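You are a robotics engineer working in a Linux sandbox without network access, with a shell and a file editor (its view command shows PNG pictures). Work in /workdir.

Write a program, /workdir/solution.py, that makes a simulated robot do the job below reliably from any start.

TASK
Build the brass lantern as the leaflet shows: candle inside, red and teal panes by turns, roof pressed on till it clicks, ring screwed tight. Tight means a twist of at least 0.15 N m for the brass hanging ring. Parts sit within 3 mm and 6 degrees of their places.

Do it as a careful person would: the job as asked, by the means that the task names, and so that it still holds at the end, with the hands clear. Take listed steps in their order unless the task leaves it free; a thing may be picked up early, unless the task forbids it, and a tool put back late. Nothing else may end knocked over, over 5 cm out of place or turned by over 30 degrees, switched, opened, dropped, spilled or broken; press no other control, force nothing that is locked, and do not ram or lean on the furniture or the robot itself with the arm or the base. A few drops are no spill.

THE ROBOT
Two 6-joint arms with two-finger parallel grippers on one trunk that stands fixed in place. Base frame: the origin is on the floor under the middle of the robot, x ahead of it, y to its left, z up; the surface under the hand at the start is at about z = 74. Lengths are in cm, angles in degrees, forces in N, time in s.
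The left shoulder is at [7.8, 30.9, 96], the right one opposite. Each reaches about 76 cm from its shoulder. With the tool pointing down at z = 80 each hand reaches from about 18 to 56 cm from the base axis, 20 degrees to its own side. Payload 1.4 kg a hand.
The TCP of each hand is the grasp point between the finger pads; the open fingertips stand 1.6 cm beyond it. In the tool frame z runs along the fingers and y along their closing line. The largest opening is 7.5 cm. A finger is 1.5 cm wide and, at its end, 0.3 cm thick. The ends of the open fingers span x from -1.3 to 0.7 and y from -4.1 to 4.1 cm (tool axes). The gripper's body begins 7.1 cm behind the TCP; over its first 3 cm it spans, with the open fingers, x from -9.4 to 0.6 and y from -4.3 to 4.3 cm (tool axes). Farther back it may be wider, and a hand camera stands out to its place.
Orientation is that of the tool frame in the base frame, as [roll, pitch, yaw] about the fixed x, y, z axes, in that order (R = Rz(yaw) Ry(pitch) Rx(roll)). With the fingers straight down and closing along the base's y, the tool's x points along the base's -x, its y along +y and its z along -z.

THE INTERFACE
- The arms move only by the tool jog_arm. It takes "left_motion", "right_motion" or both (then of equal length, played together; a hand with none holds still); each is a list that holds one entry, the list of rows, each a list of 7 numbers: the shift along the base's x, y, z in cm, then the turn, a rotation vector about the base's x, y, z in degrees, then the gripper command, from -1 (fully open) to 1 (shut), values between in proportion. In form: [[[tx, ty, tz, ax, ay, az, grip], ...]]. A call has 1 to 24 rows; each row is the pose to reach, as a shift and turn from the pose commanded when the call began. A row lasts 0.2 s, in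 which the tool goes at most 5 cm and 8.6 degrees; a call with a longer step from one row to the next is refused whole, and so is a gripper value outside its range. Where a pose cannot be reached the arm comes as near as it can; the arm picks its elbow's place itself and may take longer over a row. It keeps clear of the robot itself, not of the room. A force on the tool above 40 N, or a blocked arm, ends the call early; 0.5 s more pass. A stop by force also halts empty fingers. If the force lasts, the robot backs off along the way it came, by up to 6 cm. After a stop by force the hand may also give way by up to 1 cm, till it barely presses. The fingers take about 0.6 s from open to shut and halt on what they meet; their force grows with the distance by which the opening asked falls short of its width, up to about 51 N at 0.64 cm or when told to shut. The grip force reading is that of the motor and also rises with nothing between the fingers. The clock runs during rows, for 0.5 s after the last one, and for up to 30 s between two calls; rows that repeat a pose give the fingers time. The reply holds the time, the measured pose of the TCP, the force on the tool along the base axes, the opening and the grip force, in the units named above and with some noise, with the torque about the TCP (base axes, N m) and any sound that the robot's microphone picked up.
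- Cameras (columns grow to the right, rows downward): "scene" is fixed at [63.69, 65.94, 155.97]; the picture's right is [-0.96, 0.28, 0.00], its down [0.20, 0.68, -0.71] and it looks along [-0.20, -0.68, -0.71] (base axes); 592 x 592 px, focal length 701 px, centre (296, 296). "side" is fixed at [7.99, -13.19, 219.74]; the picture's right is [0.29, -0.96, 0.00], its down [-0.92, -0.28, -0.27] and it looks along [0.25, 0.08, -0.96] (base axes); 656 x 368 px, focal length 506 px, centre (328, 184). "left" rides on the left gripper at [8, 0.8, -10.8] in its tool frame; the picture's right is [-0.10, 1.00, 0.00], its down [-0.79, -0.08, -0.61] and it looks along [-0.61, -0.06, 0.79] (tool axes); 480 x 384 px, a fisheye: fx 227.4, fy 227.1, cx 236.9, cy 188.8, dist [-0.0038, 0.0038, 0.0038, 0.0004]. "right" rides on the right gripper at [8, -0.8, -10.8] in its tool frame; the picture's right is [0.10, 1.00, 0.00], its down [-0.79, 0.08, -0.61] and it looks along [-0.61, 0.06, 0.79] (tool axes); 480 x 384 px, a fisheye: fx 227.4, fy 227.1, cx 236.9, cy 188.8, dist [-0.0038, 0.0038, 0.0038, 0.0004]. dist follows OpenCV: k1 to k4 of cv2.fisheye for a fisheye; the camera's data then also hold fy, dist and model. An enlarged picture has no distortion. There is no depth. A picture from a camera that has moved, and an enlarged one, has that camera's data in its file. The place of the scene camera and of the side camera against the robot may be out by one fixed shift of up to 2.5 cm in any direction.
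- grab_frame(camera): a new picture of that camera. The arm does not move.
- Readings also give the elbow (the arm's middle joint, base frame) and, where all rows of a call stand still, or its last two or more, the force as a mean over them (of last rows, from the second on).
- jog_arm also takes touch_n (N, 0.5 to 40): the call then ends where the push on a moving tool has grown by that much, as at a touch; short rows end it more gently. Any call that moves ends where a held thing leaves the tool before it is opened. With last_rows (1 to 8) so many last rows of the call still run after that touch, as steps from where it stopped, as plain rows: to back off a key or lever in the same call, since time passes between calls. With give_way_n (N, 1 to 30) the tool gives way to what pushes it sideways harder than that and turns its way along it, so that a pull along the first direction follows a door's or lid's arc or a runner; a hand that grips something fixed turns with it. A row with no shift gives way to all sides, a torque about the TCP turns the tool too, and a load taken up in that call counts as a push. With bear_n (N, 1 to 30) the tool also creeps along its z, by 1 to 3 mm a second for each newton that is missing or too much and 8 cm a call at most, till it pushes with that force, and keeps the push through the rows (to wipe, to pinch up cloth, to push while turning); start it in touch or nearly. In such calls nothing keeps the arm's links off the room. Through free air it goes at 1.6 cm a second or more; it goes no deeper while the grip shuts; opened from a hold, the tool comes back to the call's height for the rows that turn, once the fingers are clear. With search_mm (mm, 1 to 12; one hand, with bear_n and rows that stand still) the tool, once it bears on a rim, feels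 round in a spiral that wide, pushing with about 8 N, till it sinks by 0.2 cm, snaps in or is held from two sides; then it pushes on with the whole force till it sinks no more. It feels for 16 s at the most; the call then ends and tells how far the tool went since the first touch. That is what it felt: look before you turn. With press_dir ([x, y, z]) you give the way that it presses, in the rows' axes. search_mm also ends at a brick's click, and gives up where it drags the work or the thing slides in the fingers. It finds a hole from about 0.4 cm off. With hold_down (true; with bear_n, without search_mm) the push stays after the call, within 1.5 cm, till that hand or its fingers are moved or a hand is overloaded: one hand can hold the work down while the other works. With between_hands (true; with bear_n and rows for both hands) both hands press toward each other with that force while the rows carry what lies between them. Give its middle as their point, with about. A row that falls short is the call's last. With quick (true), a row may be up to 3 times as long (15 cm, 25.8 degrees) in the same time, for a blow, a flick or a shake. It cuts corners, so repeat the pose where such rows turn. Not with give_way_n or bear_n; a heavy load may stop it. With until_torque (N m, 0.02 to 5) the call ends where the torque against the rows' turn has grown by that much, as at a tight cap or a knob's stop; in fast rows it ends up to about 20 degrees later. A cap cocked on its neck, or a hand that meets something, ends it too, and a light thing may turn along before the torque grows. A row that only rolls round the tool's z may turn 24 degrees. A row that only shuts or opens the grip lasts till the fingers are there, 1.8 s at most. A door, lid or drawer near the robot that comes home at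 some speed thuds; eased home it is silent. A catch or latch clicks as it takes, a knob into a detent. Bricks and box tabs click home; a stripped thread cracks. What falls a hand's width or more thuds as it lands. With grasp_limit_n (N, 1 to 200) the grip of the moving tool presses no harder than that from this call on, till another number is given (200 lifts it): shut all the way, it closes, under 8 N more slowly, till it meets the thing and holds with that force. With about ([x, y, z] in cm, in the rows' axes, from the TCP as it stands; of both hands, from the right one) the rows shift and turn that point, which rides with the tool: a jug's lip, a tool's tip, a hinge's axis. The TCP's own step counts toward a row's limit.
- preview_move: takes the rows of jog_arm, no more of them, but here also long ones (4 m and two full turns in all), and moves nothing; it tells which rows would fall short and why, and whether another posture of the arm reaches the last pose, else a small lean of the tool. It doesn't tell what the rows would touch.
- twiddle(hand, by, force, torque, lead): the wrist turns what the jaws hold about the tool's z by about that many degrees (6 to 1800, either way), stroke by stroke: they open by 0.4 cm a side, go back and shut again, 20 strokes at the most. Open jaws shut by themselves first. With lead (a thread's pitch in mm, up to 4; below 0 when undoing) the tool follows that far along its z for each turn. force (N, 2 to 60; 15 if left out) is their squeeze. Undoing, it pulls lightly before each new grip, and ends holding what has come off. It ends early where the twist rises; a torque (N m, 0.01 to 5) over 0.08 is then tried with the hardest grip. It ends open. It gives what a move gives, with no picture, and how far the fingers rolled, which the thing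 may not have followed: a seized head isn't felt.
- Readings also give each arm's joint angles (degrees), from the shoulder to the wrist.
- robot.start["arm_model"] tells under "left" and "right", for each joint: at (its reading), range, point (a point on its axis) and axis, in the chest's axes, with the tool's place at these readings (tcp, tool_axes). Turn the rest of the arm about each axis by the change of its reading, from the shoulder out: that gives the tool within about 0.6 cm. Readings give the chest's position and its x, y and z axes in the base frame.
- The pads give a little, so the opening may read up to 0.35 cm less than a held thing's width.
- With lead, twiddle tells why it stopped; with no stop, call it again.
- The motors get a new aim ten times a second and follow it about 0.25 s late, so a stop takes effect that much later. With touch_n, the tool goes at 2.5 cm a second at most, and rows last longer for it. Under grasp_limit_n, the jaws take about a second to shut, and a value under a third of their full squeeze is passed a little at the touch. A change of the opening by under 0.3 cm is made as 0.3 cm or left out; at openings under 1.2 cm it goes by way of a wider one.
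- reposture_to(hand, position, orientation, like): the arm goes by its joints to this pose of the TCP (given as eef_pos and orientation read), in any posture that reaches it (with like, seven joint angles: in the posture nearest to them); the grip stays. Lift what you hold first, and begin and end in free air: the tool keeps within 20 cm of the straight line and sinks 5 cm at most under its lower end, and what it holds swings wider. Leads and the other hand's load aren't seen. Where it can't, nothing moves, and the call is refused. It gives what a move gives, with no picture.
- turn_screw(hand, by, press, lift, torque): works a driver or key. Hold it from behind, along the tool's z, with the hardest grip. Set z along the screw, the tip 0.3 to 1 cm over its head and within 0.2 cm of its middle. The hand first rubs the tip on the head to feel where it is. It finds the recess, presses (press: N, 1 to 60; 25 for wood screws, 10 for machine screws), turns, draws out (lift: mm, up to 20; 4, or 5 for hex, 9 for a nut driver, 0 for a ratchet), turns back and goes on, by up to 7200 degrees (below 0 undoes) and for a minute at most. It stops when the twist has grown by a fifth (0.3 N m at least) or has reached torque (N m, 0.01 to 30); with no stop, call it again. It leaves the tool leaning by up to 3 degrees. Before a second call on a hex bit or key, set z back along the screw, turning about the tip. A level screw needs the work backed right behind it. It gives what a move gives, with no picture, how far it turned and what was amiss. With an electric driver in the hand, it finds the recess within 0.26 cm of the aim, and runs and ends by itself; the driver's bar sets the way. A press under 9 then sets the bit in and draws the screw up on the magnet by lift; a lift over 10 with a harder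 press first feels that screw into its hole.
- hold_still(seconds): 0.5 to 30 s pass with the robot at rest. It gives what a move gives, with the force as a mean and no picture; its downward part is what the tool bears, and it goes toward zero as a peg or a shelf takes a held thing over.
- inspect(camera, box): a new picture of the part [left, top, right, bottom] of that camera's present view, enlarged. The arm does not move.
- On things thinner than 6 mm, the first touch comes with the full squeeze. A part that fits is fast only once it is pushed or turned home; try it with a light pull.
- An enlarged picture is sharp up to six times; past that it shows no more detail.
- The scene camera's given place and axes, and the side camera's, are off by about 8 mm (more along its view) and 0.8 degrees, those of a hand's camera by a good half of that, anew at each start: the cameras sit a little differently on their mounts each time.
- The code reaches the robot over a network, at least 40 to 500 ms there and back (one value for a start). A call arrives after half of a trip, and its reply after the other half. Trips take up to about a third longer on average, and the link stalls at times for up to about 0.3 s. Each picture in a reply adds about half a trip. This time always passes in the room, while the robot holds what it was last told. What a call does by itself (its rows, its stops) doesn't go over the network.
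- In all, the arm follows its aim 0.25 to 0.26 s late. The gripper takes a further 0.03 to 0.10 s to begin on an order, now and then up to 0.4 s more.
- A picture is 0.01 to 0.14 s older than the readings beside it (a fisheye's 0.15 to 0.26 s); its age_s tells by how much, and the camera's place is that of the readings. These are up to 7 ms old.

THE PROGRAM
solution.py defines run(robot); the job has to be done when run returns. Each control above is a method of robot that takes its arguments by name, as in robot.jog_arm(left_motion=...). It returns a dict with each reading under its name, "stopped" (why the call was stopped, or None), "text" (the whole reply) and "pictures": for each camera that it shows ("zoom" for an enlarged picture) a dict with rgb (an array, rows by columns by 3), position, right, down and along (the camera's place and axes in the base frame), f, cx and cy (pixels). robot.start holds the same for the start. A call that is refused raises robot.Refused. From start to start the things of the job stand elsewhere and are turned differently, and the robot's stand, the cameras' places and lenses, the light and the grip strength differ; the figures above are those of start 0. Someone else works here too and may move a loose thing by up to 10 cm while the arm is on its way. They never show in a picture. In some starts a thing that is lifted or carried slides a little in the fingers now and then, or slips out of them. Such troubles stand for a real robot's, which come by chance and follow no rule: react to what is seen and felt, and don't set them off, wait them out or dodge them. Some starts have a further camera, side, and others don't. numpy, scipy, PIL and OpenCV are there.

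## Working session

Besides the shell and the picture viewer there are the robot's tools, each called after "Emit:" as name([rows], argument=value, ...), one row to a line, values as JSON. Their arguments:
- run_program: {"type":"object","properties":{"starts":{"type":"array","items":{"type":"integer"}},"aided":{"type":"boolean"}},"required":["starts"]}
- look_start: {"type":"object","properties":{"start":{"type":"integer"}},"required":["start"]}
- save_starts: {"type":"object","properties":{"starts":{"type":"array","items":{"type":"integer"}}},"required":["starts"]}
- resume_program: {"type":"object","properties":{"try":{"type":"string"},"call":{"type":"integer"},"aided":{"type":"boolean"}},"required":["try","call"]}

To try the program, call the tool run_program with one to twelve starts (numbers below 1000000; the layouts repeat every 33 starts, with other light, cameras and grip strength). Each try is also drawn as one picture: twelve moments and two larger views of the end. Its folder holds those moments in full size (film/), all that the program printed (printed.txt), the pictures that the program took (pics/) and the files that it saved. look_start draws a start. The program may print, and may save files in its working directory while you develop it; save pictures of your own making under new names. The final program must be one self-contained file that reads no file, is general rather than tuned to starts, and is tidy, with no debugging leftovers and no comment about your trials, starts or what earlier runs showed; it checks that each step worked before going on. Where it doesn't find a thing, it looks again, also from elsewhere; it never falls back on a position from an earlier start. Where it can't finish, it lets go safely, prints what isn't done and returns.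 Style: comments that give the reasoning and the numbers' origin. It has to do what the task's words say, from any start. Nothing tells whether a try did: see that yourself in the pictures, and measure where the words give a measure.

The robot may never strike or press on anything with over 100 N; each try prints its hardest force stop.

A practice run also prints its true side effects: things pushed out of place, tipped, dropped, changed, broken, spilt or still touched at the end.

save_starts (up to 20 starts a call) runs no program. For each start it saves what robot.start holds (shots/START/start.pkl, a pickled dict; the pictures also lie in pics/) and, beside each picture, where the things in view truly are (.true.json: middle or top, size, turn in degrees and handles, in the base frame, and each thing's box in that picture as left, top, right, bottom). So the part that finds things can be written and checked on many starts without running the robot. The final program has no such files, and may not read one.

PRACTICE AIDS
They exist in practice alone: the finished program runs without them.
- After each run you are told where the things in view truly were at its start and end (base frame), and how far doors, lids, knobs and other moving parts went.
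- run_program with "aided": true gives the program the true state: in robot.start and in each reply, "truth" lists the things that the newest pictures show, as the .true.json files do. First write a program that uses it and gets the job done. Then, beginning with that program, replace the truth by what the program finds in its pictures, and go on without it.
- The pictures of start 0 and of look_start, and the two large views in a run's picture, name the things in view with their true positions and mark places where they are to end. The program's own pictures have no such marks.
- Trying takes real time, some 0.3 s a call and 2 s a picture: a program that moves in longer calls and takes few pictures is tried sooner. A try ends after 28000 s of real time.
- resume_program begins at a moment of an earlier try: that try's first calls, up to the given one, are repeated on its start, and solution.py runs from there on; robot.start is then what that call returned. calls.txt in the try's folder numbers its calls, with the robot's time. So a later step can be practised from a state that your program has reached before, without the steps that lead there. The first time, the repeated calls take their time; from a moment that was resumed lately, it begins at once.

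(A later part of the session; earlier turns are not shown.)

```bash
cd /workdir && cat src/1_*.py src/2_*.py
```

```text
"""Builds the brass lantern: candle, red panes, teal panes, roof, bead, hanging ring.

The fits are about a millimetre wide, while the arms' readings are off by degrees. So each part is located by
laying a model of its edges over enlarged pictures, the same sightings calibrate arms and cameras, and a held part
is brought to its seat by what a picture of both shows. Lengths are in cm, angles in degrees, poses 4x4 matrices.
"""
import itertools
from contextlib import suppress
from types import SimpleNamespace

import cv2
import numpy as np
from numpy.linalg import inv, norm
from scipy.spatial import ConvexHull
from scipy.spatial.transform import Rotation

TABLE = 74.0  # height of the table, from the robot's description; calibration takes up what it is off by


class Trouble(Exception):
    """A step can't be done."""


# ---------------------------------------------------------------------------------------------------- geometry

def rot(vector):
    return cv2.Rodrigues(np.radians(np.asarray(vector, float)))[0]


def rotvec(R):
    return np.degrees(Rotation.from_matrix(R).as_rotvec())


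def pose(p=(0, 0, 0), R=np.eye(3)):
    T = np.eye(4)
    T[:3, :3], T[:3, 3] = R, p
    return T


def spin(angle):
    return pose(R=rot([0, 0, angle]))


def up(height):
    return pose([0, 0, height])


def standing(x, y, yaw=0.0):
    return pose([x, y, TABLE]) @ spin(yaw)


def apply(T, points):
    return np.asarray(points, float) @ T[:3, :3].T + T[:3, 3]


def nudge(T, d):
    """T shifted by d[:3] and turned by d[3:], in its own axes."""
    return T @ pose(d[:3], rot(d[3:]))


def offset(A, B):
    """The nudge that takes A to B."""
    D = inv(A) @ B
    return np.r_[D[:3, 3], rotvec(D[:3, :3])]


def carried(T):
    """The matrix that turns a small nudge of a frame into the nudge of what is fixed at T in that frame."""
    R = T[:3, :3].T
    return np.block([[R, R @ np.radians(np.cross(np.eye(3), T[:3, 3]).T)], [np.zeros((3, 3)), R]])


def unit(v):
    return v / (norm(v, axis=-1, keepdims=True) + 1e-12)


def bearing(v):
    return np.degrees(np.arctan2(v[1], v[0]))


def yaw_of(T):
    return bearing(T[:3, 0])


def lean_of(T):
    return np.degrees(np.arccos(np.clip(T[2, 2], -1, 1)))


def wrap(angle, period=360):
    return (angle + period / 2) % period - period / 2


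def ramp(x, zero, one):
    return np.clip((x - zero) / (one - zero), 0, 1)


# -------------------------------------------------------------------------------------------------- kinematics
# Link lengths and joint ranges are those of robot.start["arm_model"], without its fixed third joint.

SIDE = {"left": -1, "right": 1}
UPPER_ARM, FOREARM, FOREARM_CRANK = 26.4, np.hypot(24.5, 6.0), np.degrees(np.arctan2(6.0, 24.5))
JOINT_MIN = np.array([-148.0, -88, 2, -88, 2, -118])
JOINT_MAX = np.array([173.0, 118, 165, 88, 178, 118])
LEVEL_TOOL = np.array([[0, 0, 1.0], [0, 1, 0], [-1, 0, 0]])
WRIST = (-4.4, 0, -16.63)  # where the last two axes meet, in the tool's frame


def shoulder(hand):
    return np.array([6.0, -30.0 * SIDE[hand], 96.0])


def forward(hand, q):
    s = SIDE[hand]
    R = rot([0, 0, s * q[0]])
    p = shoulder(hand) + R @ [2, 0, 0]
    for turn, link in (([0, q[1], 0], [0, 0, UPPER_ARM]), ([0, q[2] - 90, 0], [24.5, 0, 6]),
                       ([0, q[3], 0], [7.4, 0, 0]), ([0, 0, s * (90 - q[4])], [16.63, 0, 0]),
                       ([s * q[5], 0, 0], [0, 0, -4.4])):
        R = R @ rot(turn)
        p = p + R @ link
    return pose(p, R @ LEVEL_TOOL)


def inverse(hand, T):
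    """The joint angles for tool pose T with the elbow up, and how much farther the arm could stretch."""
    s = SIDE[hand]
    wrist = apply(T, WRIST) - shoulder(hand)
    R = rot([0, 0, -bearing(wrist)]) @ T[:3, :3] @ LEVEL_TOOL.T
    pitch, roll = np.arctan2(-R[2, 0], R[0, 0]), np.arctan2(-R[1, 2], R[1, 1])
    swing = np.arcsin(np.clip(R[1, 0], -1, 1))
    out, high = norm(wrist[:2]) - 2 - 7.4 * np.cos(pitch), wrist[2] + 7.4 * np.sin(pitch)
    span = np.hypot(out, high)
    bend = np.arccos(np.clip((span ** 2 - UPPER_ARM ** 2 - FOREARM ** 2) / (2 * UPPER_ARM * FOREARM), -1, 1))
    lift = np.arctan2(out, high) - np.arctan2(FOREARM * np.sin(bend), UPPER_ARM + FOREARM * np.cos(bend))
    lift, bend, pitch, swing, roll = np.degrees([lift, bend, pitch, swing, roll])
    elbow = bend + FOREARM_CRANK
    return (np.array([s * bearing(wrist), lift, elbow, pitch - lift - elbow + 90, 90 - s * swing, s * roll]),
            UPPER_ARM + FOREARM - span)


def heading_of(T):
    """Of a tool whose closing line is level."""
    return bearing(T[:3, 1]) - 90


def tool_at(p, heading, tilt):
    """The tool at p with its closing line level and its fingers raised by tilt from straight down, toward heading."""
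    return pose(p, rot([0, 0, heading]) @ rot([0, 90 - tilt, 0]) @ LEVEL_TOOL)


# ------------------------------------------------------------------------------------------------------ shapes
# Sizes were measured on enlarged pictures of the kit. Each part's origin is the middle of its foot.

BRASS, RED, TEAL, WAX, WOOD, BLACK, GLOSSY_RED = range(7)


class Shape:
    """Edges, each with the normals of its two faces and its paint, and the triangles that can hide things."""

    def __init__(self, ends, normals, paint, triangles):
        self.ends, self.normals, self.paint, self.triangles = ends, normals, paint, triangles

    def __add__(self, other):
        return Shape(*map(np.concatenate, zip(vars(self).values(), vars(other).values())))

    def at(self, T):
        return Shape(apply(T, self.ends), self.normals @ T[:3, :3].T, self.paint, apply(T, self.triangles))

    def corners(self):
        return self.ends.reshape(-1, 3)

    def outermost(self):
        """Up to forty corners of its convex hull."""
        hull = self.corners()[ConvexHull(self.corners()).vertices]
        return hull[::len(hull) // 40 + 1]

    def middle(self):
        return np.array([0, 0, self.corners()[:, 2].max() / 2])

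    def upended(self):
        """The pose that stands it on its head in the same place."""
        return pose(2 * self.middle(), rot([180, 0, 0]))

    def radius(self):
        return norm(self.corners() - self.middle(), axis=1).max()


def loft(rings, paint, caps=True, convex=True):
    """The skin over a stack of counter-clockwise rings of points."""
    n, k = np.shape(rings)[:2]
    V = np.reshape(rings, (-1, 3)).astype(float)
    faces = [[i * k + j, i * k + (j + 1) % k, (i + 1) * k + (j + 1) % k, (i + 1) * k + j]
             for i in range(n - 1) for j in range(k)]
    lids = [list(range(k))[::-1], list(range((n - 1) * k, n * k))] if caps else []
    sides = {}
    for face in faces + lids:
        normal = unit(np.cross(V[face], np.roll(V[face], -1, 0)).sum(0))
        for a, b in zip(face, face[1:] + face[:1]):
            sides.setdefault((min(a, b), max(a, b)), []).append(normal)
    sides = {edge: normals for edge, normals in sides.items() if len(normals) == 2}
    triangles = [[f[0], a, b] for f in faces + (lids if convex else []) for a, b in zip(f[1:], f[2:])]
    return Shape(V[np.array(list(sides))], np.array(list(sides.values())), np.full(len(sides), paint), V[triangles])


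def lathe(profile, corners, paint, caps=True):
    """A round or many-sided body from (radius, height) pairs."""
    a = np.arange(corners) * 2 * np.pi / corners
    return loft([np.c_[r * np.cos(a), r * np.sin(a), np.full(corners, z)] for r, z in profile], paint, caps)


def block(low, high, paint):
    (x0, y0, z0), (x1, y1, z1) = low, high
    return loft([[(x0, y0, z), (x1, y0, z), (x1, y1, z), (x0, y1, z)] for z in (z0, z1)], paint)


FLOOR, POST_TOP = 1.8, 11.3  # heights in the frame
PANE_RADIUS = 5.8  # from the frame's axis to the middle of a groove
PANE_WIDTH, PANE_HEIGHT = 5.4, 9.3
NECK_TOP, STUD_TOP = 7.6, 10.7  # heights on the roof
BEAD_HEIGHT = 2.4
EYE_HEIGHT = 3.2  # middle of the hanging ring's loop


def frame_shape():
    def section(groove, z):
        half = [(0.51, -2.25), (groove, -2.25), (groove, -2.78), (-groove, -2.78), (-groove, -2.25), (-0.51, -2.25)]
        half = apply(spin(30), [(PANE_RADIUS + x, y, z) for x, y in half])
        outer, inner = (PANE_RADIUS + np.array([0.51, -0.51])) / np.cos(np.pi / 6)
        return [(outer, 0, z), *half, (inner, 0, z), *(half[::-1] * [1, -1, 1])]

    post = loft([section(0.205, FLOOR), section(0.205, 11.0), section(0.345, POST_TOP)], BRASS, convex=False)
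    base = lathe([(8.31, 0), (8.31, 0.5), (7.62, FLOOR)], 6, BRASS)
    cup = lathe([(2.76, FLOOR), (2.76, 2.7), (2.51, 2.7), (2.25, FLOOR)], 24, BRASS, caps=False)
    return sum((post.at(spin(60 * k)) for k in range(6)), base + cup)


def bead_shape():
    a = np.linspace(-1, 1, 7) * np.arcsin(1.2 / 1.61)
    belly = zip(1.675 * np.cos(a), 1.2 + 1.61 * np.sin(a))
    bore = [(0.56, BEAD_HEIGHT), (0.44, 2.28), (0.44, 0.12), (0.56, 0)]
    return lathe([*bore[2:], *belly, *bore[:3]], 24, GLOSSY_RED, caps=False)


def ring_shape():
    a = np.radians(np.arange(12) * 30)
    wire = np.c_[1.5 + 0.345 * np.cos(a), 0.345 * np.sin(a), 0 * a]
    loop = loft([wire @ rot([0, 90 - 30 * k, 0]).T + [0, 0, EYE_HEIGHT] for k in range(13)], BRASS, caps=False)
    return lathe([(1.1, 0), (1.1, 1.2), (0.7, 1.6)], 24, BRASS) + loop


def rack_shape():
    rails = (block((row + x, -12, 0.8), (row + x + 0.76, 12, 2.2), WOOD) for row in (-5, 5) for x in (-1, 0.24))
    return sum(rails, block((-7.5, -12, 0), (7.5, 12, 0.8), WOOD))


def fingers_shape(opening):
    """In the tool's frame. Per level: near and far edge along x, inner and outer face along y, and z."""
    levels = ((0.64, -6.14, 0.29, 2.2, -4.8), (0.7, -2.9, 0.04, 0.71, -1.2), (0.62, -0.67, -0.02, 0.25, 1.37))
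    rings = np.array([[(far, inner, z), (near, inner, z), (0.5, outer, z), (far, outer, z)]
                      for near, far, inner, outer, z in levels]) + [0, opening / 2, 0]
    return loft(rings, BLACK, caps=False) + loft(rings[:, ::-1] * [1, -1, 1], BLACK, caps=False)


PALM = block((-9.4, -6.2, -12), (0.7, 6.2, -4.8), BLACK)
SHAPES = {
    "frame": frame_shape(),
    "candle": (lathe([(2.21, 0), (2.21, 6.3), (2.0, 6.5)], 24, WAX)
               + lathe([(0.37, 6.5), (0.5, 7.0), (0.09, 8.5)], 14, WOOD)),
    "roof": (lathe([(7.85, 0), (7.85, 1.2), (5.77, 1.26), (5.77, 2.8), (4.61, 4.09), (3.0, 5.0), (1.5, 5.5),
                    (1.5, NECK_TOP)], 6, BRASS)
             + lathe([(0.395, NECK_TOP), (0.395, 10.53), (0.29, STUD_TOP)], 16, BRASS)),
    "bead": bead_shape(),
    "ring": ring_shape(),
    "rack": rack_shape(),
    "red pane": block((-0.15, -PANE_WIDTH / 2, 0), (0.15, PANE_WIDTH / 2, PANE_HEIGHT), RED),
    "teal pane": block((-0.15, -PANE_WIDTH / 2, 0), (0.15, PANE_WIDTH / 2, PANE_HEIGHT), TEAL),
}
# The turn about its axis after which a thing looks the same; 0 for round things.
PERIOD = {"frame": 60, "roof": 60, "candle": 0, "bead": 0, "ring": 180, "rack": 360, "red pane": 180, "teal pane": 180}
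# Upright cylinders (x, y, radius, top) that enclose a thing, for keeping the hands clear of it.
BULK = {"frame": [(0, 0, 8.3, FLOOR), (0, 0, 7.3, POST_TOP)], "candle": [(0, 0, 2.2, 6.5), (0, 0, 0.5, 8.6)],
        "roof": [(0, 0, 7.85, 1.3), (0, 0, 5.8, 3.4), (0, 0, 4, 5.2), (0, 0, 1.5, NECK_TOP), (0, 0, 0.4, STUD_TOP)],
        "bead": [(0, 0, 1.7, BEAD_HEIGHT)], "ring": [(0, 0, 1.9, 5.1)],
        "rack": [(x, y, 5, 2.2) for x in (-4, 4) for y in (-8, 0, 8)],
        "red pane": [(0, y, 1, PANE_HEIGHT) for y in (-1.8, 0, 1.8)]}
BULK["teal pane"] = BULK["red pane"]
HUE = {"red pane": RED, "bead": RED, "teal pane": TEAL, "candle": WAX}  # all else looks more or less like brass
```

```bash
cd /workdir && cat src/3_*.py src/4_*.py
```

```text
# ------------------------------------------------------------------------------------------------------ vision

def camera_pose(picture):
    axes = np.c_[picture["right"], picture["down"], picture["along"]]
    return pose(picture["position"], Rotation.from_matrix(axes).as_matrix())


def paints(rgb):
    """How much each white-balanced pixel looks like each paint (0 to 1), by its hue, saturation and brightness."""
    hsv = cv2.cvtColor(np.ascontiguousarray(rgb, np.float32), cv2.COLOR_RGB2HSV)
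    h, s, v = (hsv[..., 0] + 90) % 360 - 90, hsv[..., 1], hsv[..., 2]
    lit = ramp(v, 8, 20)
    glare = 0.2 * ramp(v, 190, 230)  # pales the brass
    return np.stack([ramp(s + glare, 0.35, 0.55) * ramp(h, 15, 26) * ramp(h - 100 * glare, 75, 62) * lit,
                     ramp(s, 0.25, 0.42) * ramp(h, 18, 10) * ramp(h, -45, -28) * lit,
                     ramp(s, 0.12, 0.3) * ramp(h, 80, 120) * ramp(h, 225, 200) * lit,
                     ramp(s, 0.05, 0.11) * ramp(s, 0.42, 0.3) * ramp(h, 10, 22) * ramp(h, 75, 60) * ramp(v, 45, 65),
                     ramp(s, 0.22, 0.35) * ramp(h, 14, 21) * ramp(h, 48, 40) * lit,
                     ramp(s, 0.45, 0.3) * ramp(v, 85, 60),
                     ramp(s, 0.1, 0.24) * ramp(h, 20, 10) * ramp(h, -45, -28) * lit], -1)


def sample(image, where):
    where = where.astype(np.float32)
    return cv2.remap(image, where[..., 0], where[..., 1], cv2.INTER_LINEAR, borderMode=cv2.BORDER_REPLICATE)


def hidden(points, triangles):
    """Which points (camera coordinates) lie more than 0.6 mm behind one of the triangles."""
    corners = triangles.transpose(0, 2, 1)
    solve = inv(corners[np.abs(np.linalg.det(corners)) > 1e-7]).astype(np.float32)
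    limit = (1 + 0.06 / norm(points, axis=1)).astype(np.float32)
    behind = np.zeros(len(points), bool)
    for i in range(0, len(solve), 128):
        a, b, c = (solve[i:i + 128, j] @ points.T.astype(np.float32) for j in range(3))
        behind |= ((np.minimum(np.minimum(a, b), c) >= 0) & (a + b + c > limit)).any(0)
    return behind


class View:
    """A picture, and the fitting of shapes to it. Poses are in the camera's frame."""

    def __init__(self, camera, picture, white):
        self.camera, self.rgb, self.read_pose = camera, picture["rgb"], camera_pose(picture)
        self.focal = np.array([picture["f"], picture.get("fy", picture["f"])])
        self.centre = np.array([picture["cx"], picture["cy"]]) - 0.5
        self.lens = [*picture["dist"][::-1], 1] if picture.get("model") == "fisheye" else None
        self.size = np.array(self.rgb.shape[1::-1])
        image = self.rgb.astype(np.float32) / np.float32(white)
        self.soft = cv2.GaussianBlur(image, (0, 0), 0.9)
        self.level = cv2.GaussianBlur(image.mean(2), (0, 0), 6) + 25
        self.gradients = [cv2.Scharr(self.soft, -1, 1, 0) / 32, cv2.Scharr(self.soft, -1, 0, 1) / 32]
        self.paints = paints(self.soft)
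        self.blockers = np.zeros((0, 3, 3))

    def pixels(self, points):
        if self.lens is None:
            return points[..., :2] / np.maximum(points[..., 2:], 1e-3) * self.focal + self.centre
        t = np.arctan2(norm(points[..., :2], axis=-1, keepdims=True), points[..., 2:])
        return unit(points[..., :2]) * t * np.polyval(self.lens, t * t) * self.focal + self.centre

    def rays(self, pixels):
        """For pictures without distortion."""
        x = (pixels - self.centre) / self.focal
        return unit(np.concatenate([x, np.ones_like(x[..., :1])], -1))

    def shows(self, pixels, margin=3):
        return ((pixels > margin) & (pixels < self.size - 1 - margin)).all(-1)

    def paint_at(self, pixels, paint):
        at = np.clip(np.rint(pixels), 0, self.size - 1).astype(int)
        return self.paints[at[..., 1], at[..., 0], paint]

    def outline(self, shape, T, step, creases=False):
        """Points every step pixels along the edges that should show; outer ones have the background beside them."""
        facing = np.einsum("ejk,ek->ej", shape.normals, unit(inv(T)[:3, 3] - shape.ends.mean(1)))
        rim = facing[:, 0] * facing[:, 1] < 0
        sharp = (facing.min(1) > 0) & ((shape.normals[:, 0] * shape.normals[:, 1]).sum(1) < 0.85)
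        edge = np.flatnonzero(rim | (sharp & creases))
        ends = unit(apply(T, shape.ends[edge]))
        lengths = norm(ends[:, 0] - ends[:, 1], axis=1) * self.focal[0] / step
        marks = np.r_[0, np.cumsum(lengths)]
        at = np.arange(0.5, marks[-1])
        i = np.searchsorted(marks, at) - 1
        t, edge = ((at - marks[i]) / lengths[i])[:, None], edge[i]
        points = shape.ends[edge, 0] * (1 - t) + shape.ends[edge, 1] * t
        seen, own = apply(T, points), apply(T, shape.triangles)
        pixels = self.pixels(seen)
        keep = self.shows(pixels) & (seen[:, 2] > 1)
        keep[keep] = ~hidden(seen[keep], own)
        whole = keep.sum() + 0.6 * (~self.shows(pixels)).sum()
        keep[keep] = ~hidden(seen[keep], self.blockers)
        points, pixels, edge = points[keep], pixels[keep], edge[keep]

        def direction(v):
            return self.pixels(apply(T, points + 0.01 * unit(v))) - pixels

        normals = unit(direction(shape.ends[edge, 1] - shape.ends[edge, 0]))[:, ::-1] * [1, -1]
        outward = direction((shape.normals[edge] * np.abs(facing[edge, ::-1, None])).sum(1))
        normals[(outward * normals).sum(1) < 0] *= -1
        outer = rim[edge]
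        outer[outer] = ~hidden(self.rays(pixels[outer] + 2.5 * normals[outer]) * 1000, own)
        return SimpleNamespace(points=points, pixels=pixels, normals=normals, outer=outer, paint=shape.paint[edge],
                               visible=len(points) / max(whole, 1), scale=self.focal[0] / norm(seen, axis=1).mean())

    def edges_near(self, line, reach):
        """Along each point's normal: where the picture has edges, and how much each looks like the one sought."""
        def strength(g):
            grey = g.mean(-1, keepdims=True)
            return np.sqrt(grey[..., 0] ** 2 + ((g - grey) ** 2).sum(-1))

        t = np.arange(-reach - 1, reach + 2)
        n = line.normals[:, None]
        along = n[..., ::-1] * [1, -1]
        at = line.pixels[:, None] + n * t[:, None]
        gx, gy = (sum(sample(g, at + k * along) for k in (-2, 0, 2)) / 3 for g in self.gradients)
        across = strength(gx * n[..., :1] + gy * n[..., 1:])
        aslant = strength(gx * along[..., :1] + gy * along[..., 1:])[:, 1:-1]
        a, b, c, at = across[:, :-2], across[:, 1:-1], across[:, 2:], at[:, 1:-1]
        peak = (b > a) & (b >= c) & self.shows(at, 1)
        where = t[1:-1] + np.where(peak, 0.5 * (a - c) / np.minimum(a - 2 * b + c, -1e-6), 0)
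        contrast = (b / sample(self.level, at) / 0.012) ** 3  # grain stays under 1.2 % a pixel
        weight = peak * contrast / (1 + contrast) * ramp(aslant / (b + 1e-6), 0.7, 0.3)
        # Glossy rims mirror the table, so the paint is also looked for up to 3 mm farther in.
        beyond, near, *deep = (self.paint_at(at + k * n, line.paint[:, None]) for k in (3, -3, -7, -0.3 * line.scale))
        border = (0.06 + 0.94 * np.maximum(near, 0.6 * np.maximum(*deep))) * (1 - 0.8 * beyond)
        return where, weight * np.where(line.outer[:, None], border, 0.25)

    def refine(self, shape, T, spread, blurs, prior=None):
        """Pulls the shape onto the edges, with ever less blur (pixels). spread says how far off prior may be.

        Gives the pose, its information matrix, the share of the outline in view and how much of that found an edge.
        """
        prior = T if prior is None else prior
        stiffness = np.diag(1 / np.square(spread))
        for blur in blurs:
            line = self.outline(shape, T, 7 if blur > 1 else 5, creases=blur <= 2)
            if line.outer.sum() < 12:
                return SimpleNamespace(T=T, info=np.zeros((6, 6)), visible=0.0, quality=0.0, score=0.0)
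            where, weight = self.edges_near(line, int(3 * blur + 2))
            for _ in range(5):
                now, *moved = (((self.pixels(apply(T, line.points + d)) - line.pixels) * line.normals).sum(1)
                               for d in np.r_[np.zeros((1, 3)), np.eye(3) * 1e-3])
                slope = (np.array(moved) - now).T * 1e3
                J = np.c_[slope, np.radians(np.cross(line.points, slope))]
                gap = where - now[:, None]
                pull = weight * np.exp(-0.5 * (gap / blur) ** 2)
                total = pull.sum(1) + 1e-9
                trust = total / (total + 0.08)
                W = trust / (2 * blur) ** 2  # neighbouring points err together, hence twice the blur
                info = J.T @ (J * W[:, None])
                push = J.T @ (W * (pull * gap).sum(1) / total) + stiffness @ offset(T, prior)
                T = nudge(T, np.linalg.solve(info + stiffness, push))
        return SimpleNamespace(T=T, info=info, visible=line.visible, quality=trust[line.outer].mean(),
                               score=(trust.mean() + trust[line.outer].mean()) / 2)

    def slide(self, shape, T, reach, grain=4):
        """Shifts the outline by up to reach pixels to where it best encloses its paint. Gives score and pose."""
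        line = self.outline(shape, T, grain + 3)
        if line.outer.sum() < 8:
            return 0.0, T
        pixels, normals, paint = (a[line.outer] for a in (line.pixels, line.normals, line.paint))
        steps = grain * np.arange(-(reach // grain), reach // grain + 1)
        shifts = np.stack(np.meshgrid(steps, steps), -1).reshape(-1, 1, 2)
        score = (self.paint_at(pixels - grain * normals + shifts, paint)
                 - 0.8 * self.paint_at(pixels + grain * normals + shifts, paint)).mean(1)
        middle = pixels.mean(0)
        turn = np.cross(self.rays(middle), self.rays(middle + shifts[score.argmax(), 0]))
        return score.max(), pose(R=rot(np.degrees(turn))) @ T

    def fit(self, shape, guesses, spread, reach):
        """The best fit from rough poses that may be reach (cm) off. Much blur catches more, but can lead astray."""
        blurs = (14, 9, 6, 4, 2, 1.4, 1, 0.7)
        reach = int(min(90, reach * self.focal[0] / norm(guesses[0][:3, 3])))
        slid = sorted((self.slide(shape, T, reach) for T in guesses), key=lambda s: -s[0])
        fits = [self.refine(shape, T, spread, blurs[1:]) for _, T in slid[:3]]
        if len(guesses) == 1:
            fits += [self.refine(shape, guesses[0], spread, blurs[first:]) for first in (0, 4)]
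        return max(fits, key=lambda fit: fit.score)

    def arch_strength(self, T):
        """How clearly the pointed gold arch shows at the top of a pane at T."""
        y = np.linspace(-1.6, 1.6, 30)
        arch = np.c_[0 * y, y, np.interp(abs(y), [0, 0.75, 1.62], [8.7, 7.75, 7.0])]
        lines = norm(self.soft - cv2.GaussianBlur(self.soft, (0, 0), 3), axis=2)
        shifts = 0.06 * lattice([0], range(-4, 5), range(-8, 9))[:, None]
        return np.median(sample(lines, self.pixels(apply(T, arch + shifts))), axis=1).max()


def zoom_box(picture, points):
    """The box to ask of a camera so that the enlargement shows points (camera coordinates), or None."""
    size = np.array(picture["rgb"].shape[1::-1])
    focal, centre, fisheye = picture["f"], np.array([picture["cx"], picture["cy"]]), picture.get("model") == "fisheye"

    def to_pixels(x):
        r = norm(x, axis=-1, keepdims=True)
        return unit(x) * (np.arctan(r) if fisheye else r) * focal + centre

    def to_plane(pixels):
        r = norm(pixels - centre, axis=-1, keepdims=True) / focal
        return unit(pixels - centre) * (np.tan(np.minimum(r, 1.3)) if fisheye else r)

    points = points[points[:, 2] > 0.45 * norm(points, axis=1)]
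    flat = points[:, :2] / points[:, 2:]
    flat = flat[((to_pixels(flat) > 0) & (to_pixels(flat) < size)).all(1)]
    if len(flat) < 8:
        return None
    low, high = flat.min(0), flat.max(0)
    side = max((high - low).max(), size.max() / focal / 12)
    middle, half = to_pixels((low + high) / 2), 20.0
    # An enlargement is the square round the box's corners on the undistorted plane.
    for _ in range(12):
        box = np.clip([middle - half, middle + half], 0, size)
        corners = to_plane(np.array(list(itertools.product(*box.T))))
        middle = np.clip(middle + to_pixels((low + high) / 2) - to_pixels((corners.min(0) + corners.max(0)) / 2), 0, size)
        half *= np.sqrt(side / np.ptp(corners, axis=0).max())
    return np.rint(box).astype(int).ravel().tolist()


def table_tint(colours):
    """The commonest tint among colours, of which most are the grey table's: the camera's colour cast."""
    colours = colours[(colours.min(1) > 45) & (colours.max(1) < 245)].astype(float)
    if len(colours) < 30:
        return np.array([1.09, 1.0, 0.86])  # warm room light
    tints = np.log(colours[:, [0, 2]] / colours[:, 1:2])
    tint = np.array([0.1, -0.15])
    for width in (0.15, 0.1, 0.05, 0.03, 0.03):
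        weight = np.exp(-0.5 * ((tints - tint) ** 2).sum(1) / width ** 2) + 1e-30
        tint = weight @ tints / weight.sum()
    return np.exp([tint[0], 0, tint[1]])


def arc(radius, z, span, count=12):
    a = np.radians(np.linspace(-span, span, count))
    return np.c_[radius * np.cos(a), radius * np.sin(a), np.full(count, z)]


def lattice(xs, ys, zs):
    return np.array(list(itertools.product(xs, ys, zs)), float)


# Rough looks for wide pictures: a thing's paint, points on it and points just beside it (x toward the camera).
ROUGH = {
    "frame": (BRASS, np.r_[arc(6.2, FLOOR, 165), arc(3, FLOOR, 150, 6)], arc(10.2, 0, 100)),
    "roof": (BRASS, np.r_[arc(6.2, 1.2, 165), arc(2.5, 5, 150, 6)], arc(9.6, 0.5, 130)),
    "candle": (WAX, lattice([1.3], [-1.4, 0, 1.4], [1.2, 3, 4.5, 6.2]),
               np.r_[lattice([0], [-3.2, 3.2], [1, 3, 5, 6.5]), arc(3.4, 0, 40, 3), [[-3.2, 0, 7.5]]]),
    "bead": (RED, arc(1.1, 1.5, 160, 9), np.r_[arc(2.7, 0.6, 90, 6), arc(-2.6, 2.2, 60, 4)]),
    "ring": (BRASS, np.r_[arc(0.6, 0.9, 150, 6), [[0, 0, 4.7], [0, 0, 1.7]]],
             np.r_[arc(2.4, 0.3, 90, 6), lattice([0], [-2.7, 2.7], [3.2, 4.7]), [[-1.5, 0, 6]]]),
    "rack": (WOOD, np.r_[arc(3.5, 0.8, 160, 9), arc(6.5, 0.8, 165)], arc(15, 0, 170, 18)),
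}


def likely_places(view, C, name, look):
    """The spots on the table that most have a thing's rough look in a wide picture taken from C, as (score, xy)."""
    paint, on, beside = look
    large = name in ("frame", "roof", "rack")
    step = 1.2 if large else 0.6
    spots = lattice(np.arange(16, 84, step), np.arange(-70, 62, step), [TABLE])  # all that the arms can reach
    toward = unit((C[:3, 3] - spots) * [1, 1, 0])
    axes = np.stack([toward, np.cross([0, 0, 1], toward), np.broadcast_to([0, 0, 1.0], toward.shape)], 1)

    def share(points, unseen):
        pixels = view.pixels(apply(inv(C), spots[:, None] + points @ axes))
        likeness = view.paint_at(pixels, paint)
        if name in ("rack", "frame"):  # panes may stand in them
            likeness = 0.8 * likeness + view.paint_at(pixels, RED) + view.paint_at(pixels, TEAL)
        return np.where(view.shows(pixels), likeness, unseen).mean(1)

    score = share(on, 0) - share(beside, 0.5)
    score[score > 0.2] *= ~hidden(apply(inv(C), spots[score > 0.2] + on.mean(0) * [0, 0, 1]), view.blockers)
    places = []
    while len(places) < 6 and score.max() > 0.25:
        near = norm(spots - spots[score.argmax()], axis=1) < (10 if large else 4)
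        places.append((score.max(), spots[near & (score > score.max() - 0.05)].mean(0)[:2]))
        score[near] = 0
    return places


# ------------------------------------------------------------------------------------------------- calibration

# How far things may be off, one standard deviation each. A hand: its six joints' zeros, its camera's mount
# (shift, turn) and its shoulder's place. A fixed camera: shift and turn. After the robot's description.
HAND_DOUBT = [1.2, 0.8, 0.8, 4, 2, 2] + [0.45, 0.45, 0.7, 0.4, 0.4, 0.4] + [1.6, 0.6, 0.6]
FIXED_DOUBT = [1.5, 1.5, 2, 0.8, 0.8, 0.8]
SCATTER = np.diag(np.square([0.05] * 3 + [0.1] * 3))  # what play in the joints leaves of a calibrated camera's pose


def droop(q):
    """How far the links bend under their own weight beyond what the motors read (measured with the hand cameras)."""
    upper, fore, hand = np.sin(np.radians(np.cumsum(q[1:4]) - [0, FOREARM_CRANK, 0]))
    return np.array([0, 0.32 * upper + 0.19 * fore + 0.07 * hand, 0.19 * fore + 0.07 * hand, 0.46 * hand,
                     0.16 * np.cos(np.radians(q[4])), 0])


def covariance(fit, is_round=False):
    """Of a fitted pose, as a nudge; a round thing's facets say nothing about its turn."""
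    return inv(fit.info + 1e-3 * np.eye(6)) + np.diag([0, 0, 0, 0, 0, 1e6 * is_round])


class Survey:
    """Least squares over all sightings for the errors of arms and cameras and the places of things on the table."""

    def __init__(self, mounts):
        self.mounts = mounts  # nominal camera poses: in the tool's frame for the hands, else in the base frame
        self.doubt = {camera: np.array(HAND_DOUBT if camera in SIDE else FIXED_DOUBT) for camera in mounts}
        self.prior = {camera: 0 * doubt for camera, doubt in self.doubt.items()}
        self.value = dict(self.prior)
        self.current, self.sightings = {}, []

    def tool(self, hand, q, errors=None):
        """Where the tool truly is when the joints read q."""
        errors = self.value[hand] if errors is None else errors
        return pose(errors[12:]) @ forward(hand, q + errors[:6] + droop(q))

    def joints(self, hand, T):
        """The readings that truly put the tool at T, and the room left: cm of stretch, or a cm per 5 degrees."""
        errors = self.value[hand]
        true, stretch = inverse(hand, pose(-errors[12:]) @ T)
        q = true - errors[:6]
        q = q - droop(q - droop(q))
        # The robot keeps a hand's camera ahead of its trunk, or above it and off the shoulder (found by previews).
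        eye = apply(forward(hand, q), self.mounts[hand][:3, 3])
        body = max(2 * (eye[0] - 19.7), min(eye[2] - 92, norm((eye - shoulder(hand))[:2]) - 10.5))
        return q, min(stretch, body, np.minimum(q - JOINT_MIN, JOINT_MAX - q).min() / 5)

    def mount(self, hand, errors=None):
        return nudge(self.mounts[hand], (self.value[hand] if errors is None else errors)[6:12])

    def camera(self, camera, q, errors=None):
        if camera in SIDE:
            return self.tool(camera, q, errors) @ self.mount(camera, errors)
        return nudge(self.mounts[camera], self.value[camera] if errors is None else errors)

    def joints_in(self, view):
        return inverse(view.camera, view.read_pose @ inv(self.mounts[view.camera]))[0] if view.camera in SIDE else None

    def camera_of(self, view):
        return self.camera(view.camera, self.joints_in(view))

    def place(self, name):
        return standing(*self.value[self.current[name]])

    def put(self, name, T):
        """The thing may have moved: its earlier sightings now only serve the calibration."""
        key = self.current[name] = (name, len(self.value))
        self.prior[key] = self.value[key] = np.array([T[0, 3], T[1, 3], yaw_of(T)])
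        self.doubt[key] = np.array([5.0, 5, 20])

    def add(self, view, name, fit):
        """Takes in a sighting of a thing, or with no name of the camera's own fingers."""
        lever = carried(fit.T)
        spread = covariance(fit, PERIOD.get(name) == 0) + lever @ SCATTER @ lever.T
        self.sightings.append(SimpleNamespace(camera=view.camera, q=self.joints_in(view), key=self.current.get(name),
                                              T=fit.T, scale=inv(np.linalg.cholesky(spread)), J=None))
        for _ in range(3):
            self.improve()

    def miss(self, s, values):
        errors = values[:len(self.doubt[s.camera])]
        if s.key is None:
            return s.scale @ offset(s.T, inv(self.mount(s.camera, errors)))
        return s.scale @ offset(s.T, inv(self.camera(s.camera, s.q, errors)) @ standing(*values[-3:]))

    def improve(self):
        """One Gauss-Newton step. Once the errors are roughly known, sightings that disagree count for less."""
        stops = np.cumsum([len(v) for v in self.value.values()])
        index = {key: np.arange(stop - len(v), stop) for (key, v), stop in zip(self.value.items(), stops)}
        x, prior, doubt = (np.concatenate([d[key] for key in index]) for d in (self.value, self.prior, self.doubt))
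        A, b = np.diag(doubt ** -2.0), (prior - x) / doubt ** 2
        for s in self.sightings:
            i = np.r_[index[s.camera], index.get(s.key, [])].astype(int)
            miss = self.miss(s, x[i])
            settled = self.count(s.camera) > 6
            if s.J is None or not settled:
                s.J = np.array([self.miss(s, x[i] + d) - miss for d in 1e-3 * np.eye(len(i))]).T * 1e3
            weight = min(1.0, 5 / (norm(miss) + 1e-9)) if settled else 1.0
            A[np.ix_(i, i)] += weight * s.J.T @ s.J
            b[i] -= weight * s.J.T @ miss
        x = x + np.linalg.solve(A, b)
        self.value = {key: x[i] for key, i in index.items()}

    def count(self, camera):
        return sum(s.camera == camera and s.key is not None for s in self.sightings)
```

```bash
cd /workdir && cat src/5_*.py src/7_*.py
```

```text
# ------------------------------------------------------------------------------------------------------ motion

STIFFNESS = np.array([80.0, 80, 80, 10, 10, 10])  # N m per radian, from the joints' lag under a known push


class Stopped(Trouble):
    """The robot ended a move early: it met something, or what it held left the fingers."""


def read_pose(reply, hand):
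    return pose(reply[hand + "_eef_pos"],
                Rotation.from_euler("xyz", reply[hand + "_orientation"], degrees=True).as_matrix())


def hand_balls(opening):
    """Spheres (x, y, z, radius) in the tool's frame round camera, its bracket, wrist, fingers and palm."""
    y = opening / 2
    balls = [(8, 0, -10.8, 2.4), (3.5, 0, -12, 1.3), (-4.4, 0, -12, 3.6), (-4.4, 0, -19, 5.5)]
    for s in (-1, 1):
        balls += [(0, s * (y + 0.1), 0.8, 0.8), (-1.1, s * (y + 0.3), -1.5, 1.5), (-1, s * (y + 1.2), -4.5, 1.7),
                  (-4.5, s * (y + 1.2), -4.8, 1.7), (-8.4, s * (y + 1.3), -6.8, 1.7), (-1.2, s * 4, -7.8, 2),
                  (-7.6, s * 4, -7.8, 2)]
    return np.array(balls, float)


def balls_at(balls, poses):
    return np.concatenate([np.c_[apply(T, balls[:, :3]), balls[:, 3]] for T in poses])


def least_gap(balls, cylinders):
    aside = norm(balls[:, None, :2] - cylinders[:, :2], axis=2) - cylinders[:, 2]
    above = balls[:, None, 2] - cylinders[:, 3]
    return (np.where((aside > 0) & (above > 0), np.hypot(aside, above), np.maximum(aside, above)) - balls[:, 3:]).min()


class Arm:
    """One arm. Public poses are true ones; the survey converts them to what the motors must read."""

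    def __init__(self, robot, hand, survey):
        self.robot, self.hand, self.survey = robot, hand, survey
        self.command = read_pose(robot.start, hand)
        self.grip = -1.0
        self.load = None  # what the fingers hold; its T is its pose in the tool's frame
        self.heard = ""
        self.note(robot.start)

    def note(self, reply):
        self.q = inverse(self.hand, read_pose(reply, self.hand))[0]
        self.opening = reply[self.hand + "_opening"]
        self.force = np.array(reply[self.hand + "_force"])
        self.torque = np.array(reply[self.hand + "_ft_torque"])
        self.heard += reply["text"]

    def tool(self):
        return self.survey.tool(self.hand, self.q)

    def joints(self, T):
        q, room = self.survey.joints(self.hand, T)
        if room < -1:
            raise Trouble("a place is out of the %s arm's reach" % self.hand)
        return q

    def room(self, *poses):
        return min(self.survey.joints(self.hand, T)[1] for T in poses)

    def lag(self):
        """How far each joint trails its command: friction, load and whatever the tool presses on."""
        return inverse(self.hand, self.command)[0] - self.q

    def yields(self, force, q=None):
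        """How far the joints must be commanded ahead for the tool to press with force (N)."""
        q = self.q if q is None else q
        shifts = np.array([(forward(self.hand, q + d) - forward(self.hand, q))[:3, 3] for d in 0.01 * np.eye(6)])
        return np.degrees(np.degrees(shifts) @ force / STIFFNESS)  # cm per hundredth of a degree are m per degree

    def heading_to(self, T):
        return bearing(T[:3, 3] - shoulder(self.hand))

    def row(self, T):
        turn = rotvec(T[:3, :3] @ self.command[:3, :3].T)
        return [*map(float, T[:3, 3] - self.command[:3, 3]), *map(float, turn), self.grip]

    def can_follow(self, path):
        """Whether the robot would let the arm through a list of joint angles. Rows wrap round at half a turn."""
        rows = (self.row(forward(self.hand, q)) for q in path[::-(len(path) // 24 + 1)][::-1])
        rows = list(itertools.takewhile(lambda row: norm(row[3:6]) < 160, rows))
        return "fall short" not in self.robot.preview_move(**{self.hand + "_motion": [rows]})["text"]

    def play(self, path, pace=4.5, **options):
        """Commands a list of joint angles, a row each.

        Steps over a row's 5 cm and 8.6 degrees are split, and so are those over pace degrees at a joint: near full
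        stretch a small shift throws the elbow about.
        """
        poses, last = [], self.command
        for q in np.clip(path, JOINT_MIN, JOINT_MAX):
            step, swing = offset(last, forward(self.hand, q)), np.abs(q - inverse(self.hand, last)[0]).max()
            parts = int(max(norm(step[:3]) / 4.8, norm(step[3:]) / 8.0, swing / pace)) + 1
            poses += [nudge(last, step * k / parts) for k in range(1, parts + 1)]
            last = poses[-1]
        while poses:
            rows = []
            for row in map(self.row, poses[:24]):
                if rows and norm(np.subtract(row, rows[-1])[3:6]) > 8.5:
                    break
                rows.append(row)
            try:
                reply = self.robot.jog_arm(**{self.hand + "_motion": [rows]}, **options)
            except self.robot.Refused as refusal:
                raise Trouble(str(refusal)) from refusal
            self.note(reply)
            if reply["stopped"] or "out of reach" in reply["text"]:
                self.command = read_pose(reply, self.hand)
                raise Stopped(reply["stopped"] or "the %s arm fell short" % self.hand)
            self.command, poses = poses[len(rows) - 1], poses[len(rows):]

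    def sweep(self, waypoints):
        """Through joint-space waypoints with an eased start and end."""
        speed = 3.0 if self.load else 4.0  # cm a row at the most
        points = np.array([self.q + self.lag(), *waypoints])
        steps = [offset(forward(self.hand, a), forward(self.hand, b)) for a, b in zip(points, points[1:])]
        marks = np.cumsum([0] + [max(norm(d[:3]), norm(d[3:]) / 1.9, 0.01) for d in steps])
        eased = (1 - np.cos(np.linspace(0, np.pi, int(marks[-1] / speed * np.pi / 2) + 3)[1:])) / 2
        self.play([[np.interp(t * marks[-1], marks, joint) for joint in points.T] for t in [*eased, 1, 1]], pace=10)

    def follow(self, poses, lead=0.0, **options):
        """Through poses, a row each, with the joints commanded ahead by lead."""
        self.play([self.joints(T) + lead for T in poses], **options)

    def glide(self, T, speed=1.0, lead=None, rows=1):
        """In a straight line to T at speed (cm a row). The joints' present lag is kept, or fades into lead."""
        start, lag = self.tool(), self.lag()
        step, lead = offset(start, T), lag if lead is None else lead
        rows += int(max(norm(step[:3]), norm(step[3:]) / 4) / speed)
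        shares = [k / rows for k in range(1, rows + 1)] + [1]
        self.play([self.joints(nudge(start, step * s)) + (1 - s) * lag + s * lead for s in shares])

    def settle(self, T, within, point=(0, 0, 0), tries=5):
        """Adds what the soft joints fall short by until point (tool frame) is where pose T would have it."""
        for _ in range(tries):
            miss = (apply(T, point) - apply(self.tool(), point)) * [1, 1, 0.6]  # height matters less
            if norm(miss) < within and norm(offset(T, self.tool())[3:]) < 0.8:
                return
            lead = self.lag() - 0.2 * (self.joints(T) - self.q)
            self.follow([T, T], np.clip(lead, -4, 4))

    def descend(self, T, within):
        """Slowly down to T with open fingers, without pressing on if they land on something."""
        self.glide(up(0.15) @ T, 0.7)
        if norm(offset(T, self.tool())[:3]) > 1.1:
            raise Stopped("the %s hand met something" % self.hand)
        self.settle(T, within)

    def twist(self, point, angle, push, **options):
        """Turns the tool about the vertical through point, while it pushes down with push (N)."""
        angles = [*np.linspace(0, angle, int(abs(angle) / 4.2) + 2), angle]
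        path = [self.joints(pose(point) @ spin(a) @ pose(-point) @ self.tool()) for a in angles]
        self.play([q + self.yields([0, 0, -push], q) for q in path], **options)

    def open_to(self, width):
        grip = float(np.clip(1 - 2 * width / 7.5, -1, 1))
        if abs(grip - self.grip) > 0.1:
            self.grip = grip
            self.play([self.q + self.lag()])

    def shut(self, force):
        self.grip = 1.0
        with suppress(Stopped):  # a part that shifts as the pads meet it can pass for lost; the opening will tell
            self.play([self.q + self.lag()] * 3, grasp_limit_n=force)

    def holds(self, widths):
        """The pads give, so the opening reads a little less than the width."""
        return any(-0.45 < self.opening - width < 0.25 for width in widths)

    def let_go(self, by):
        """Eases any push first, so that the hand doesn't spring aside as the fingers open."""
        self.load = None
        with suppress(Stopped):
            self.glide(self.tool(), lead=0.0)
        self.open_to(self.opening + by)

    def balls(self):
        """Spheres (x, y, z, radius) in the tool's frame that enclose the hand and its load."""
        if not self.load:
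            return hand_balls(self.opening)
        corners = apply(self.load.T, SHAPES[self.load.name].outermost())
        return np.r_[hand_balls(self.opening), [(*p, 0.3) for p in corners]]

    def with_motor(self, balls, poses):
        """Spheres of the tool's frame at all of poses, and one round the wrist's motor, which doesn't roll along."""
        unrolled = (T @ pose(WRIST) @ spin(-SIDE[self.hand] * inverse(self.hand, T)[0][5]) for T in poses)
        return np.r_[balls_at(balls, poses), balls_at(np.array([[-7, 0, 0, 4.4]]), unrolled)]


# ---------------------------------------------------------------------------------------------------- planning

def hold(height, pad, period, tilts, opening, widths, force, approach):
    """How a part is held.

    The point of its axis at height goes to pad (x and z in the tool's frame), and the same grip fits every period
    degrees round it. Tool tilts are listed best first: more tilt reaches farther, but lowers the hand's camera.
    The hand comes down from approach above with the given opening, and squeezes with force (N).
    """
    return SimpleNamespace(**locals())


PANE_HOLD = hold(7.1, (0.1, 1.2), 180, (35, 30, 40, 25, 20, 45, 15, 10, 5, 0), 7.0, [PANE_WIDTH], 30, 4)
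HOLD = {"candle": hold(5.4, (-0.1, 0.7), 15, (20, 25, 15, 30, 10, 35, 0, 40), 7.0, [4.4], 35, 6),
        "red pane": PANE_HOLD, "teal pane": PANE_HOLD,
        "roof": hold(7.0, (-0.2, 0.4), 60, (25, 30, 20, 35, 40, 10, 45, 50, 55, 60, 0), 6.0, [2.6], 50, 6.5),
        "bead": hold(1.2, (0.0, 0.75), 15, (30, 35, 25, 40, 45, 20, 15, 5), 6.0, [3.35], 30, 4),
        "ring": hold(3.2, (-0.35, 0.25), 90, (35, 40, 30, 45, 25, 50, 15, 5), 6.0, [0.7, 3.7], 35, 5),
        "fallen pane": hold(7.3, (0.1, 0.6), 180, (), 7.0, [PANE_WIDTH], 40, 5),
        "stud": hold(9.0, (0.0, 0.7), 15, (), 3.5, [0.8], 50, 6)}
ROOF_SEAT = 10.57  # height of the roof's rim in the frame once it has clicked
BEAD_SEAT = ROOF_SEAT + NECK_TOP
RING_SEAT = BEAD_SEAT + BEAD_HEIGHT


def grip(name, tilt):
    """The tool's pose in the part's frame."""
    how = HOLD[name]
    return tool_at([0, 0, how.height], 0, tilt) @ pose([-how.pad[0], 0, -how.pad[1]])


def leaflet():
    """The steps: part, seat in the frame, height at which it enters, turns that fit the seat, and usual hand.

    Once a part has left the place where it waited, astray is the point where it was last known to be.
    """
    steps = [("candle", spin(30) @ up(FLOOR), POST_TOP, 60, "right")]  # at these turns the fingers pass the posts
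    steps += [("teal pane" if k % 2 else "red pane", spin(30 + 60 * k) @ pose([PANE_RADIUS, 0, FLOOR]), POST_TOP, 180, "left")
              for k in (0, 2, 4, 1, 3, 5)]
    steps += [("roof", up(ROOF_SEAT), POST_TOP, 60, "right"),
              ("bead", up(BEAD_SEAT), ROOF_SEAT + STUD_TOP, 15, "right"),
              ("ring", up(RING_SEAT), ROOF_SEAT + STUD_TOP, 15, "right")]
    return [SimpleNamespace(name=name, seat=seat, depth=mouth - seat[2, 3], period=period, hand=hand,
                            astray=None, placed=False, fastened=False, entries=0, failed_grips=[])
            for name, seat, mouth, period, hand in steps]


def facing(arm, P, period, count=1):
    """The count turns of P, by multiples of period, whose x points most nearly away from the arm's shoulder."""
    away = arm.heading_to(P) - yaw_of(P)
    return [P @ spin(a) for a in sorted(range(0, 360, period), key=lambda a: abs(wrap(a - away)))[:count]]


class Planner(Bench):
    """Chooses grips, and keeps the frame where the arms can work on it."""

    def __init__(self, robot):
        super().__init__(robot)
        self.todo = leaflet()

    def source(self, step):
        """Where the step's part waits. Panes leave the rack in the order of their steps."""
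        if "pane" not in step.name:
            return self.place(step.name)
        waiting = [id(s) for s in self.todo if "pane" in s.name]
        return self.place("rack") @ self.contents["rack"][waiting.index(id(step)) - len(waiting)][1]

    def pick_options(self, arm, step):
        """For each tilt at which the arm can take the part: the cost, and the part's pose turned to suit the grip."""
        how, options = HOLD[step.name], {}
        for P, tilt in itertools.product(facing(arm, self.source(step), how.period, 11), how.tilts):
            T = P @ grip(step.name, tilt)
            room = arm.room(T, up(how.approach) @ T)
            if room > 0.3:
                gap = self.grip_clearance(T, how.opening, "rack" if "pane" in step.name else step.name)
                cost = abs(wrap(yaw_of(P) - arm.heading_to(P))) / 40 + 4 * max(0, 1.5 - room) + 4 * max(0, 1.5 - gap)
                if gap > 0 and cost < options.get(tilt, [np.inf])[0]:
                    options[tilt] = (cost, P)
        return options

    def seat_room(self, arm, step, F, tilt):
        """The arm's room over the seat with the frame at F; the ring must also be turned there."""
        G = grip(step.name, tilt)
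        turns = (-35, 35) if step.name == "ring" else (0,)
        return max(arm.room(*[P @ up(z) @ spin(a) @ G for a in turns for z in (0, step.depth + 2)])
                   for P in facing(arm, F @ step.seat, step.period))

    def choose_grip(self, step):
        """The arm, the part's pose and the tool's pose in it that reach both part and seat most comfortably."""
        options = []
        for arm in self.arms.values():
            for tilt, (cost, P) in self.pick_options(arm, step).items():
                room = self.seat_room(arm, step, self.place("frame"), tilt)
                cost += 0.4 * HOLD[step.name].tilts.index(tilt) + 5 * (arm.hand != step.hand) + 4 * max(0, 2.5 - room)
                if room > 0.2:
                    options.append((cost, arm, P, grip(step.name, tilt)))
        if not options:
            raise Trouble("neither arm can carry the %s to its place" % step.name)
        return min(options, key=lambda option: option[0])[1:]

    def carriers(self, step):
        """Each arm that has the step's part or can take it, with the largest tilt of the tool worth counting on."""
        if step is self.todo[0] and self.loaded():
            return [(self.loaded(), 180 - lean_of(self.loaded().load.T))]
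        if step.astray is not None:
            return []
        most = 45 if "pane" in step.name or step.name == "ring" else 35
        tilts = {arm: self.pick_options(arm, step) for arm in self.arms.values()}
        return [(arm, min(max(tilts[arm]), most)) for arm in tilts if tilts[arm]]

    def free_spots(self):
        """Places on the table to which the frame can slide in a straight line."""
        here, things = self.place("frame")[:2, 3], self.obstacles(without=["frame"])[1:]

        def gaps(xy):
            return norm(things[:, :2] - np.linspace(here, xy, 20)[:, None], axis=2).min(0) - things[:, 2] - 8.3

        spots = lattice(np.arange(34, 58, 1.5), np.arange(-15, 16, 1.5), [1])
        spots = spots[(spots @ self.table.T).max(1) < -2.5, :2]
        return [here] + [xy for xy in spots if (gaps(xy) > np.minimum(3.0, gaps(here) - 0.1)).all()]

    def arrange(self):
        """If the next step is out of reach, or on an empty frame any step, moves the frame to the best free spot."""
        carriers = [self.carriers(step) for step in self.todo]

        def shortfalls(F, spare_tilt):
            return np.array([min([max(0, 2 - self.seat_room(arm, step, F, tilt - spare_tilt)) + 0.4 * (arm.hand != step.hand)
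                                  for arm, tilt in able] or [0]) for step, able in zip(self.todo, carriers)])

        def cost(T):
            weights = 1 + 6 * 0.5 ** np.arange(len(self.todo))  # later steps can have the frame moved again
            return weights @ shortfalls(T, 5) + 0.05 * norm(offset(F, T)[:3]) + 0.005 * abs(offset(F, T)[5])

        empty = not self.contents["frame"]
        for _ in range(4):
            F = self.place("frame")
            now = shortfalls(F, 0)[:None if empty else 1]
            dbg('short', now)
            if now.max() < 0.5:
                return
            # The left arm, which brings the panes, does best with a slot square to it.
            goal = min((standing(*xy, yaw_of(F) + wrap(bearing(xy - shoulder("left")[:2]) + 30 - yaw_of(F), 60) + a)
                        for xy in self.free_spots() for a in ((0, 60) if empty else (0, 60, -60))), key=cost)
            dbg('goal', goal[:2, 3], yaw_of(goal), shortfalls(goal, 5))
            if (now < shortfalls(goal, 0)[:len(now)] + 0.4).all():
                return
            if empty:  # its six sides are alike, so they are just numbered anew
                F = F @ spin(offset(F, goal)[5] - wrap(offset(F, goal)[5], 60))
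                self.survey.put("frame", F)
            if (np.abs(offset(F, goal)[[0, 1, 5]]) < [1.2, 1.2, 5]).all():
                return
            if not empty or shortfalls(F, 0).max() >= 0.5:
                self.slide_frame(goal)

    def slide_frame(self, goal):
        """Takes the frame by a post and slides it over the table, as far toward goal as one grip allows."""
        F, free, options = self.place("frame"), [arm for arm in self.arms.values() if not arm.load], []
        for arm, post, side, tilt, share in itertools.product(free, range(0, 360, 60), (-90, 90),
                                                              (25, 35, 45, 55, 65), (1, 0.7, 0.4)):
            G = spin(post) @ tool_at([6.5, 0, POST_TOP - 1.1], side, tilt) @ pose([0.1, 0, -0.7])
            end = nudge(F, offset(F, goal) * share)
            room = arm.room(up(4) @ F @ G, F @ G, end @ G, up(4) @ end @ G)
            if room > 0.8 and min(self.grip_clearance(T @ G, 4, "frame") for T in (F, end)) > 1.5:
                options.append((tilt / 20 - min(room, 2.5) - 10 * share, arm, G, end))
        if not options:
            raise Trouble("the frame is out of reach")
        _, arm, G, end = min(options, key=lambda option: option[0])
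        self.park(self.other(arm))
        arm.open_to(4)
        self.travel(arm, up(4) @ F @ G)
        self.confirm_place("frame", arm)
        arm.descend(self.place("frame") @ G, 0.2)
        arm.shut(45)
        dbg('post', arm.hand, arm.opening, end[:2, 3], yaw_of(end))
        if not 1.1 < arm.opening < 2.0:  # a post is 1.6 cm thick
            raise Trouble("the frame's post wasn't gripped")
        arm.glide(end @ G, 0.6)
        arm.settle(end @ G, 0.25, tries=2)
        self.survey.put("frame", arm.tool() @ inv(G))
        arm.let_go(2.5)
        arm.glide(up(4) @ arm.tool())
        self.visit(arm, "frame")
        self.park(arm)
```

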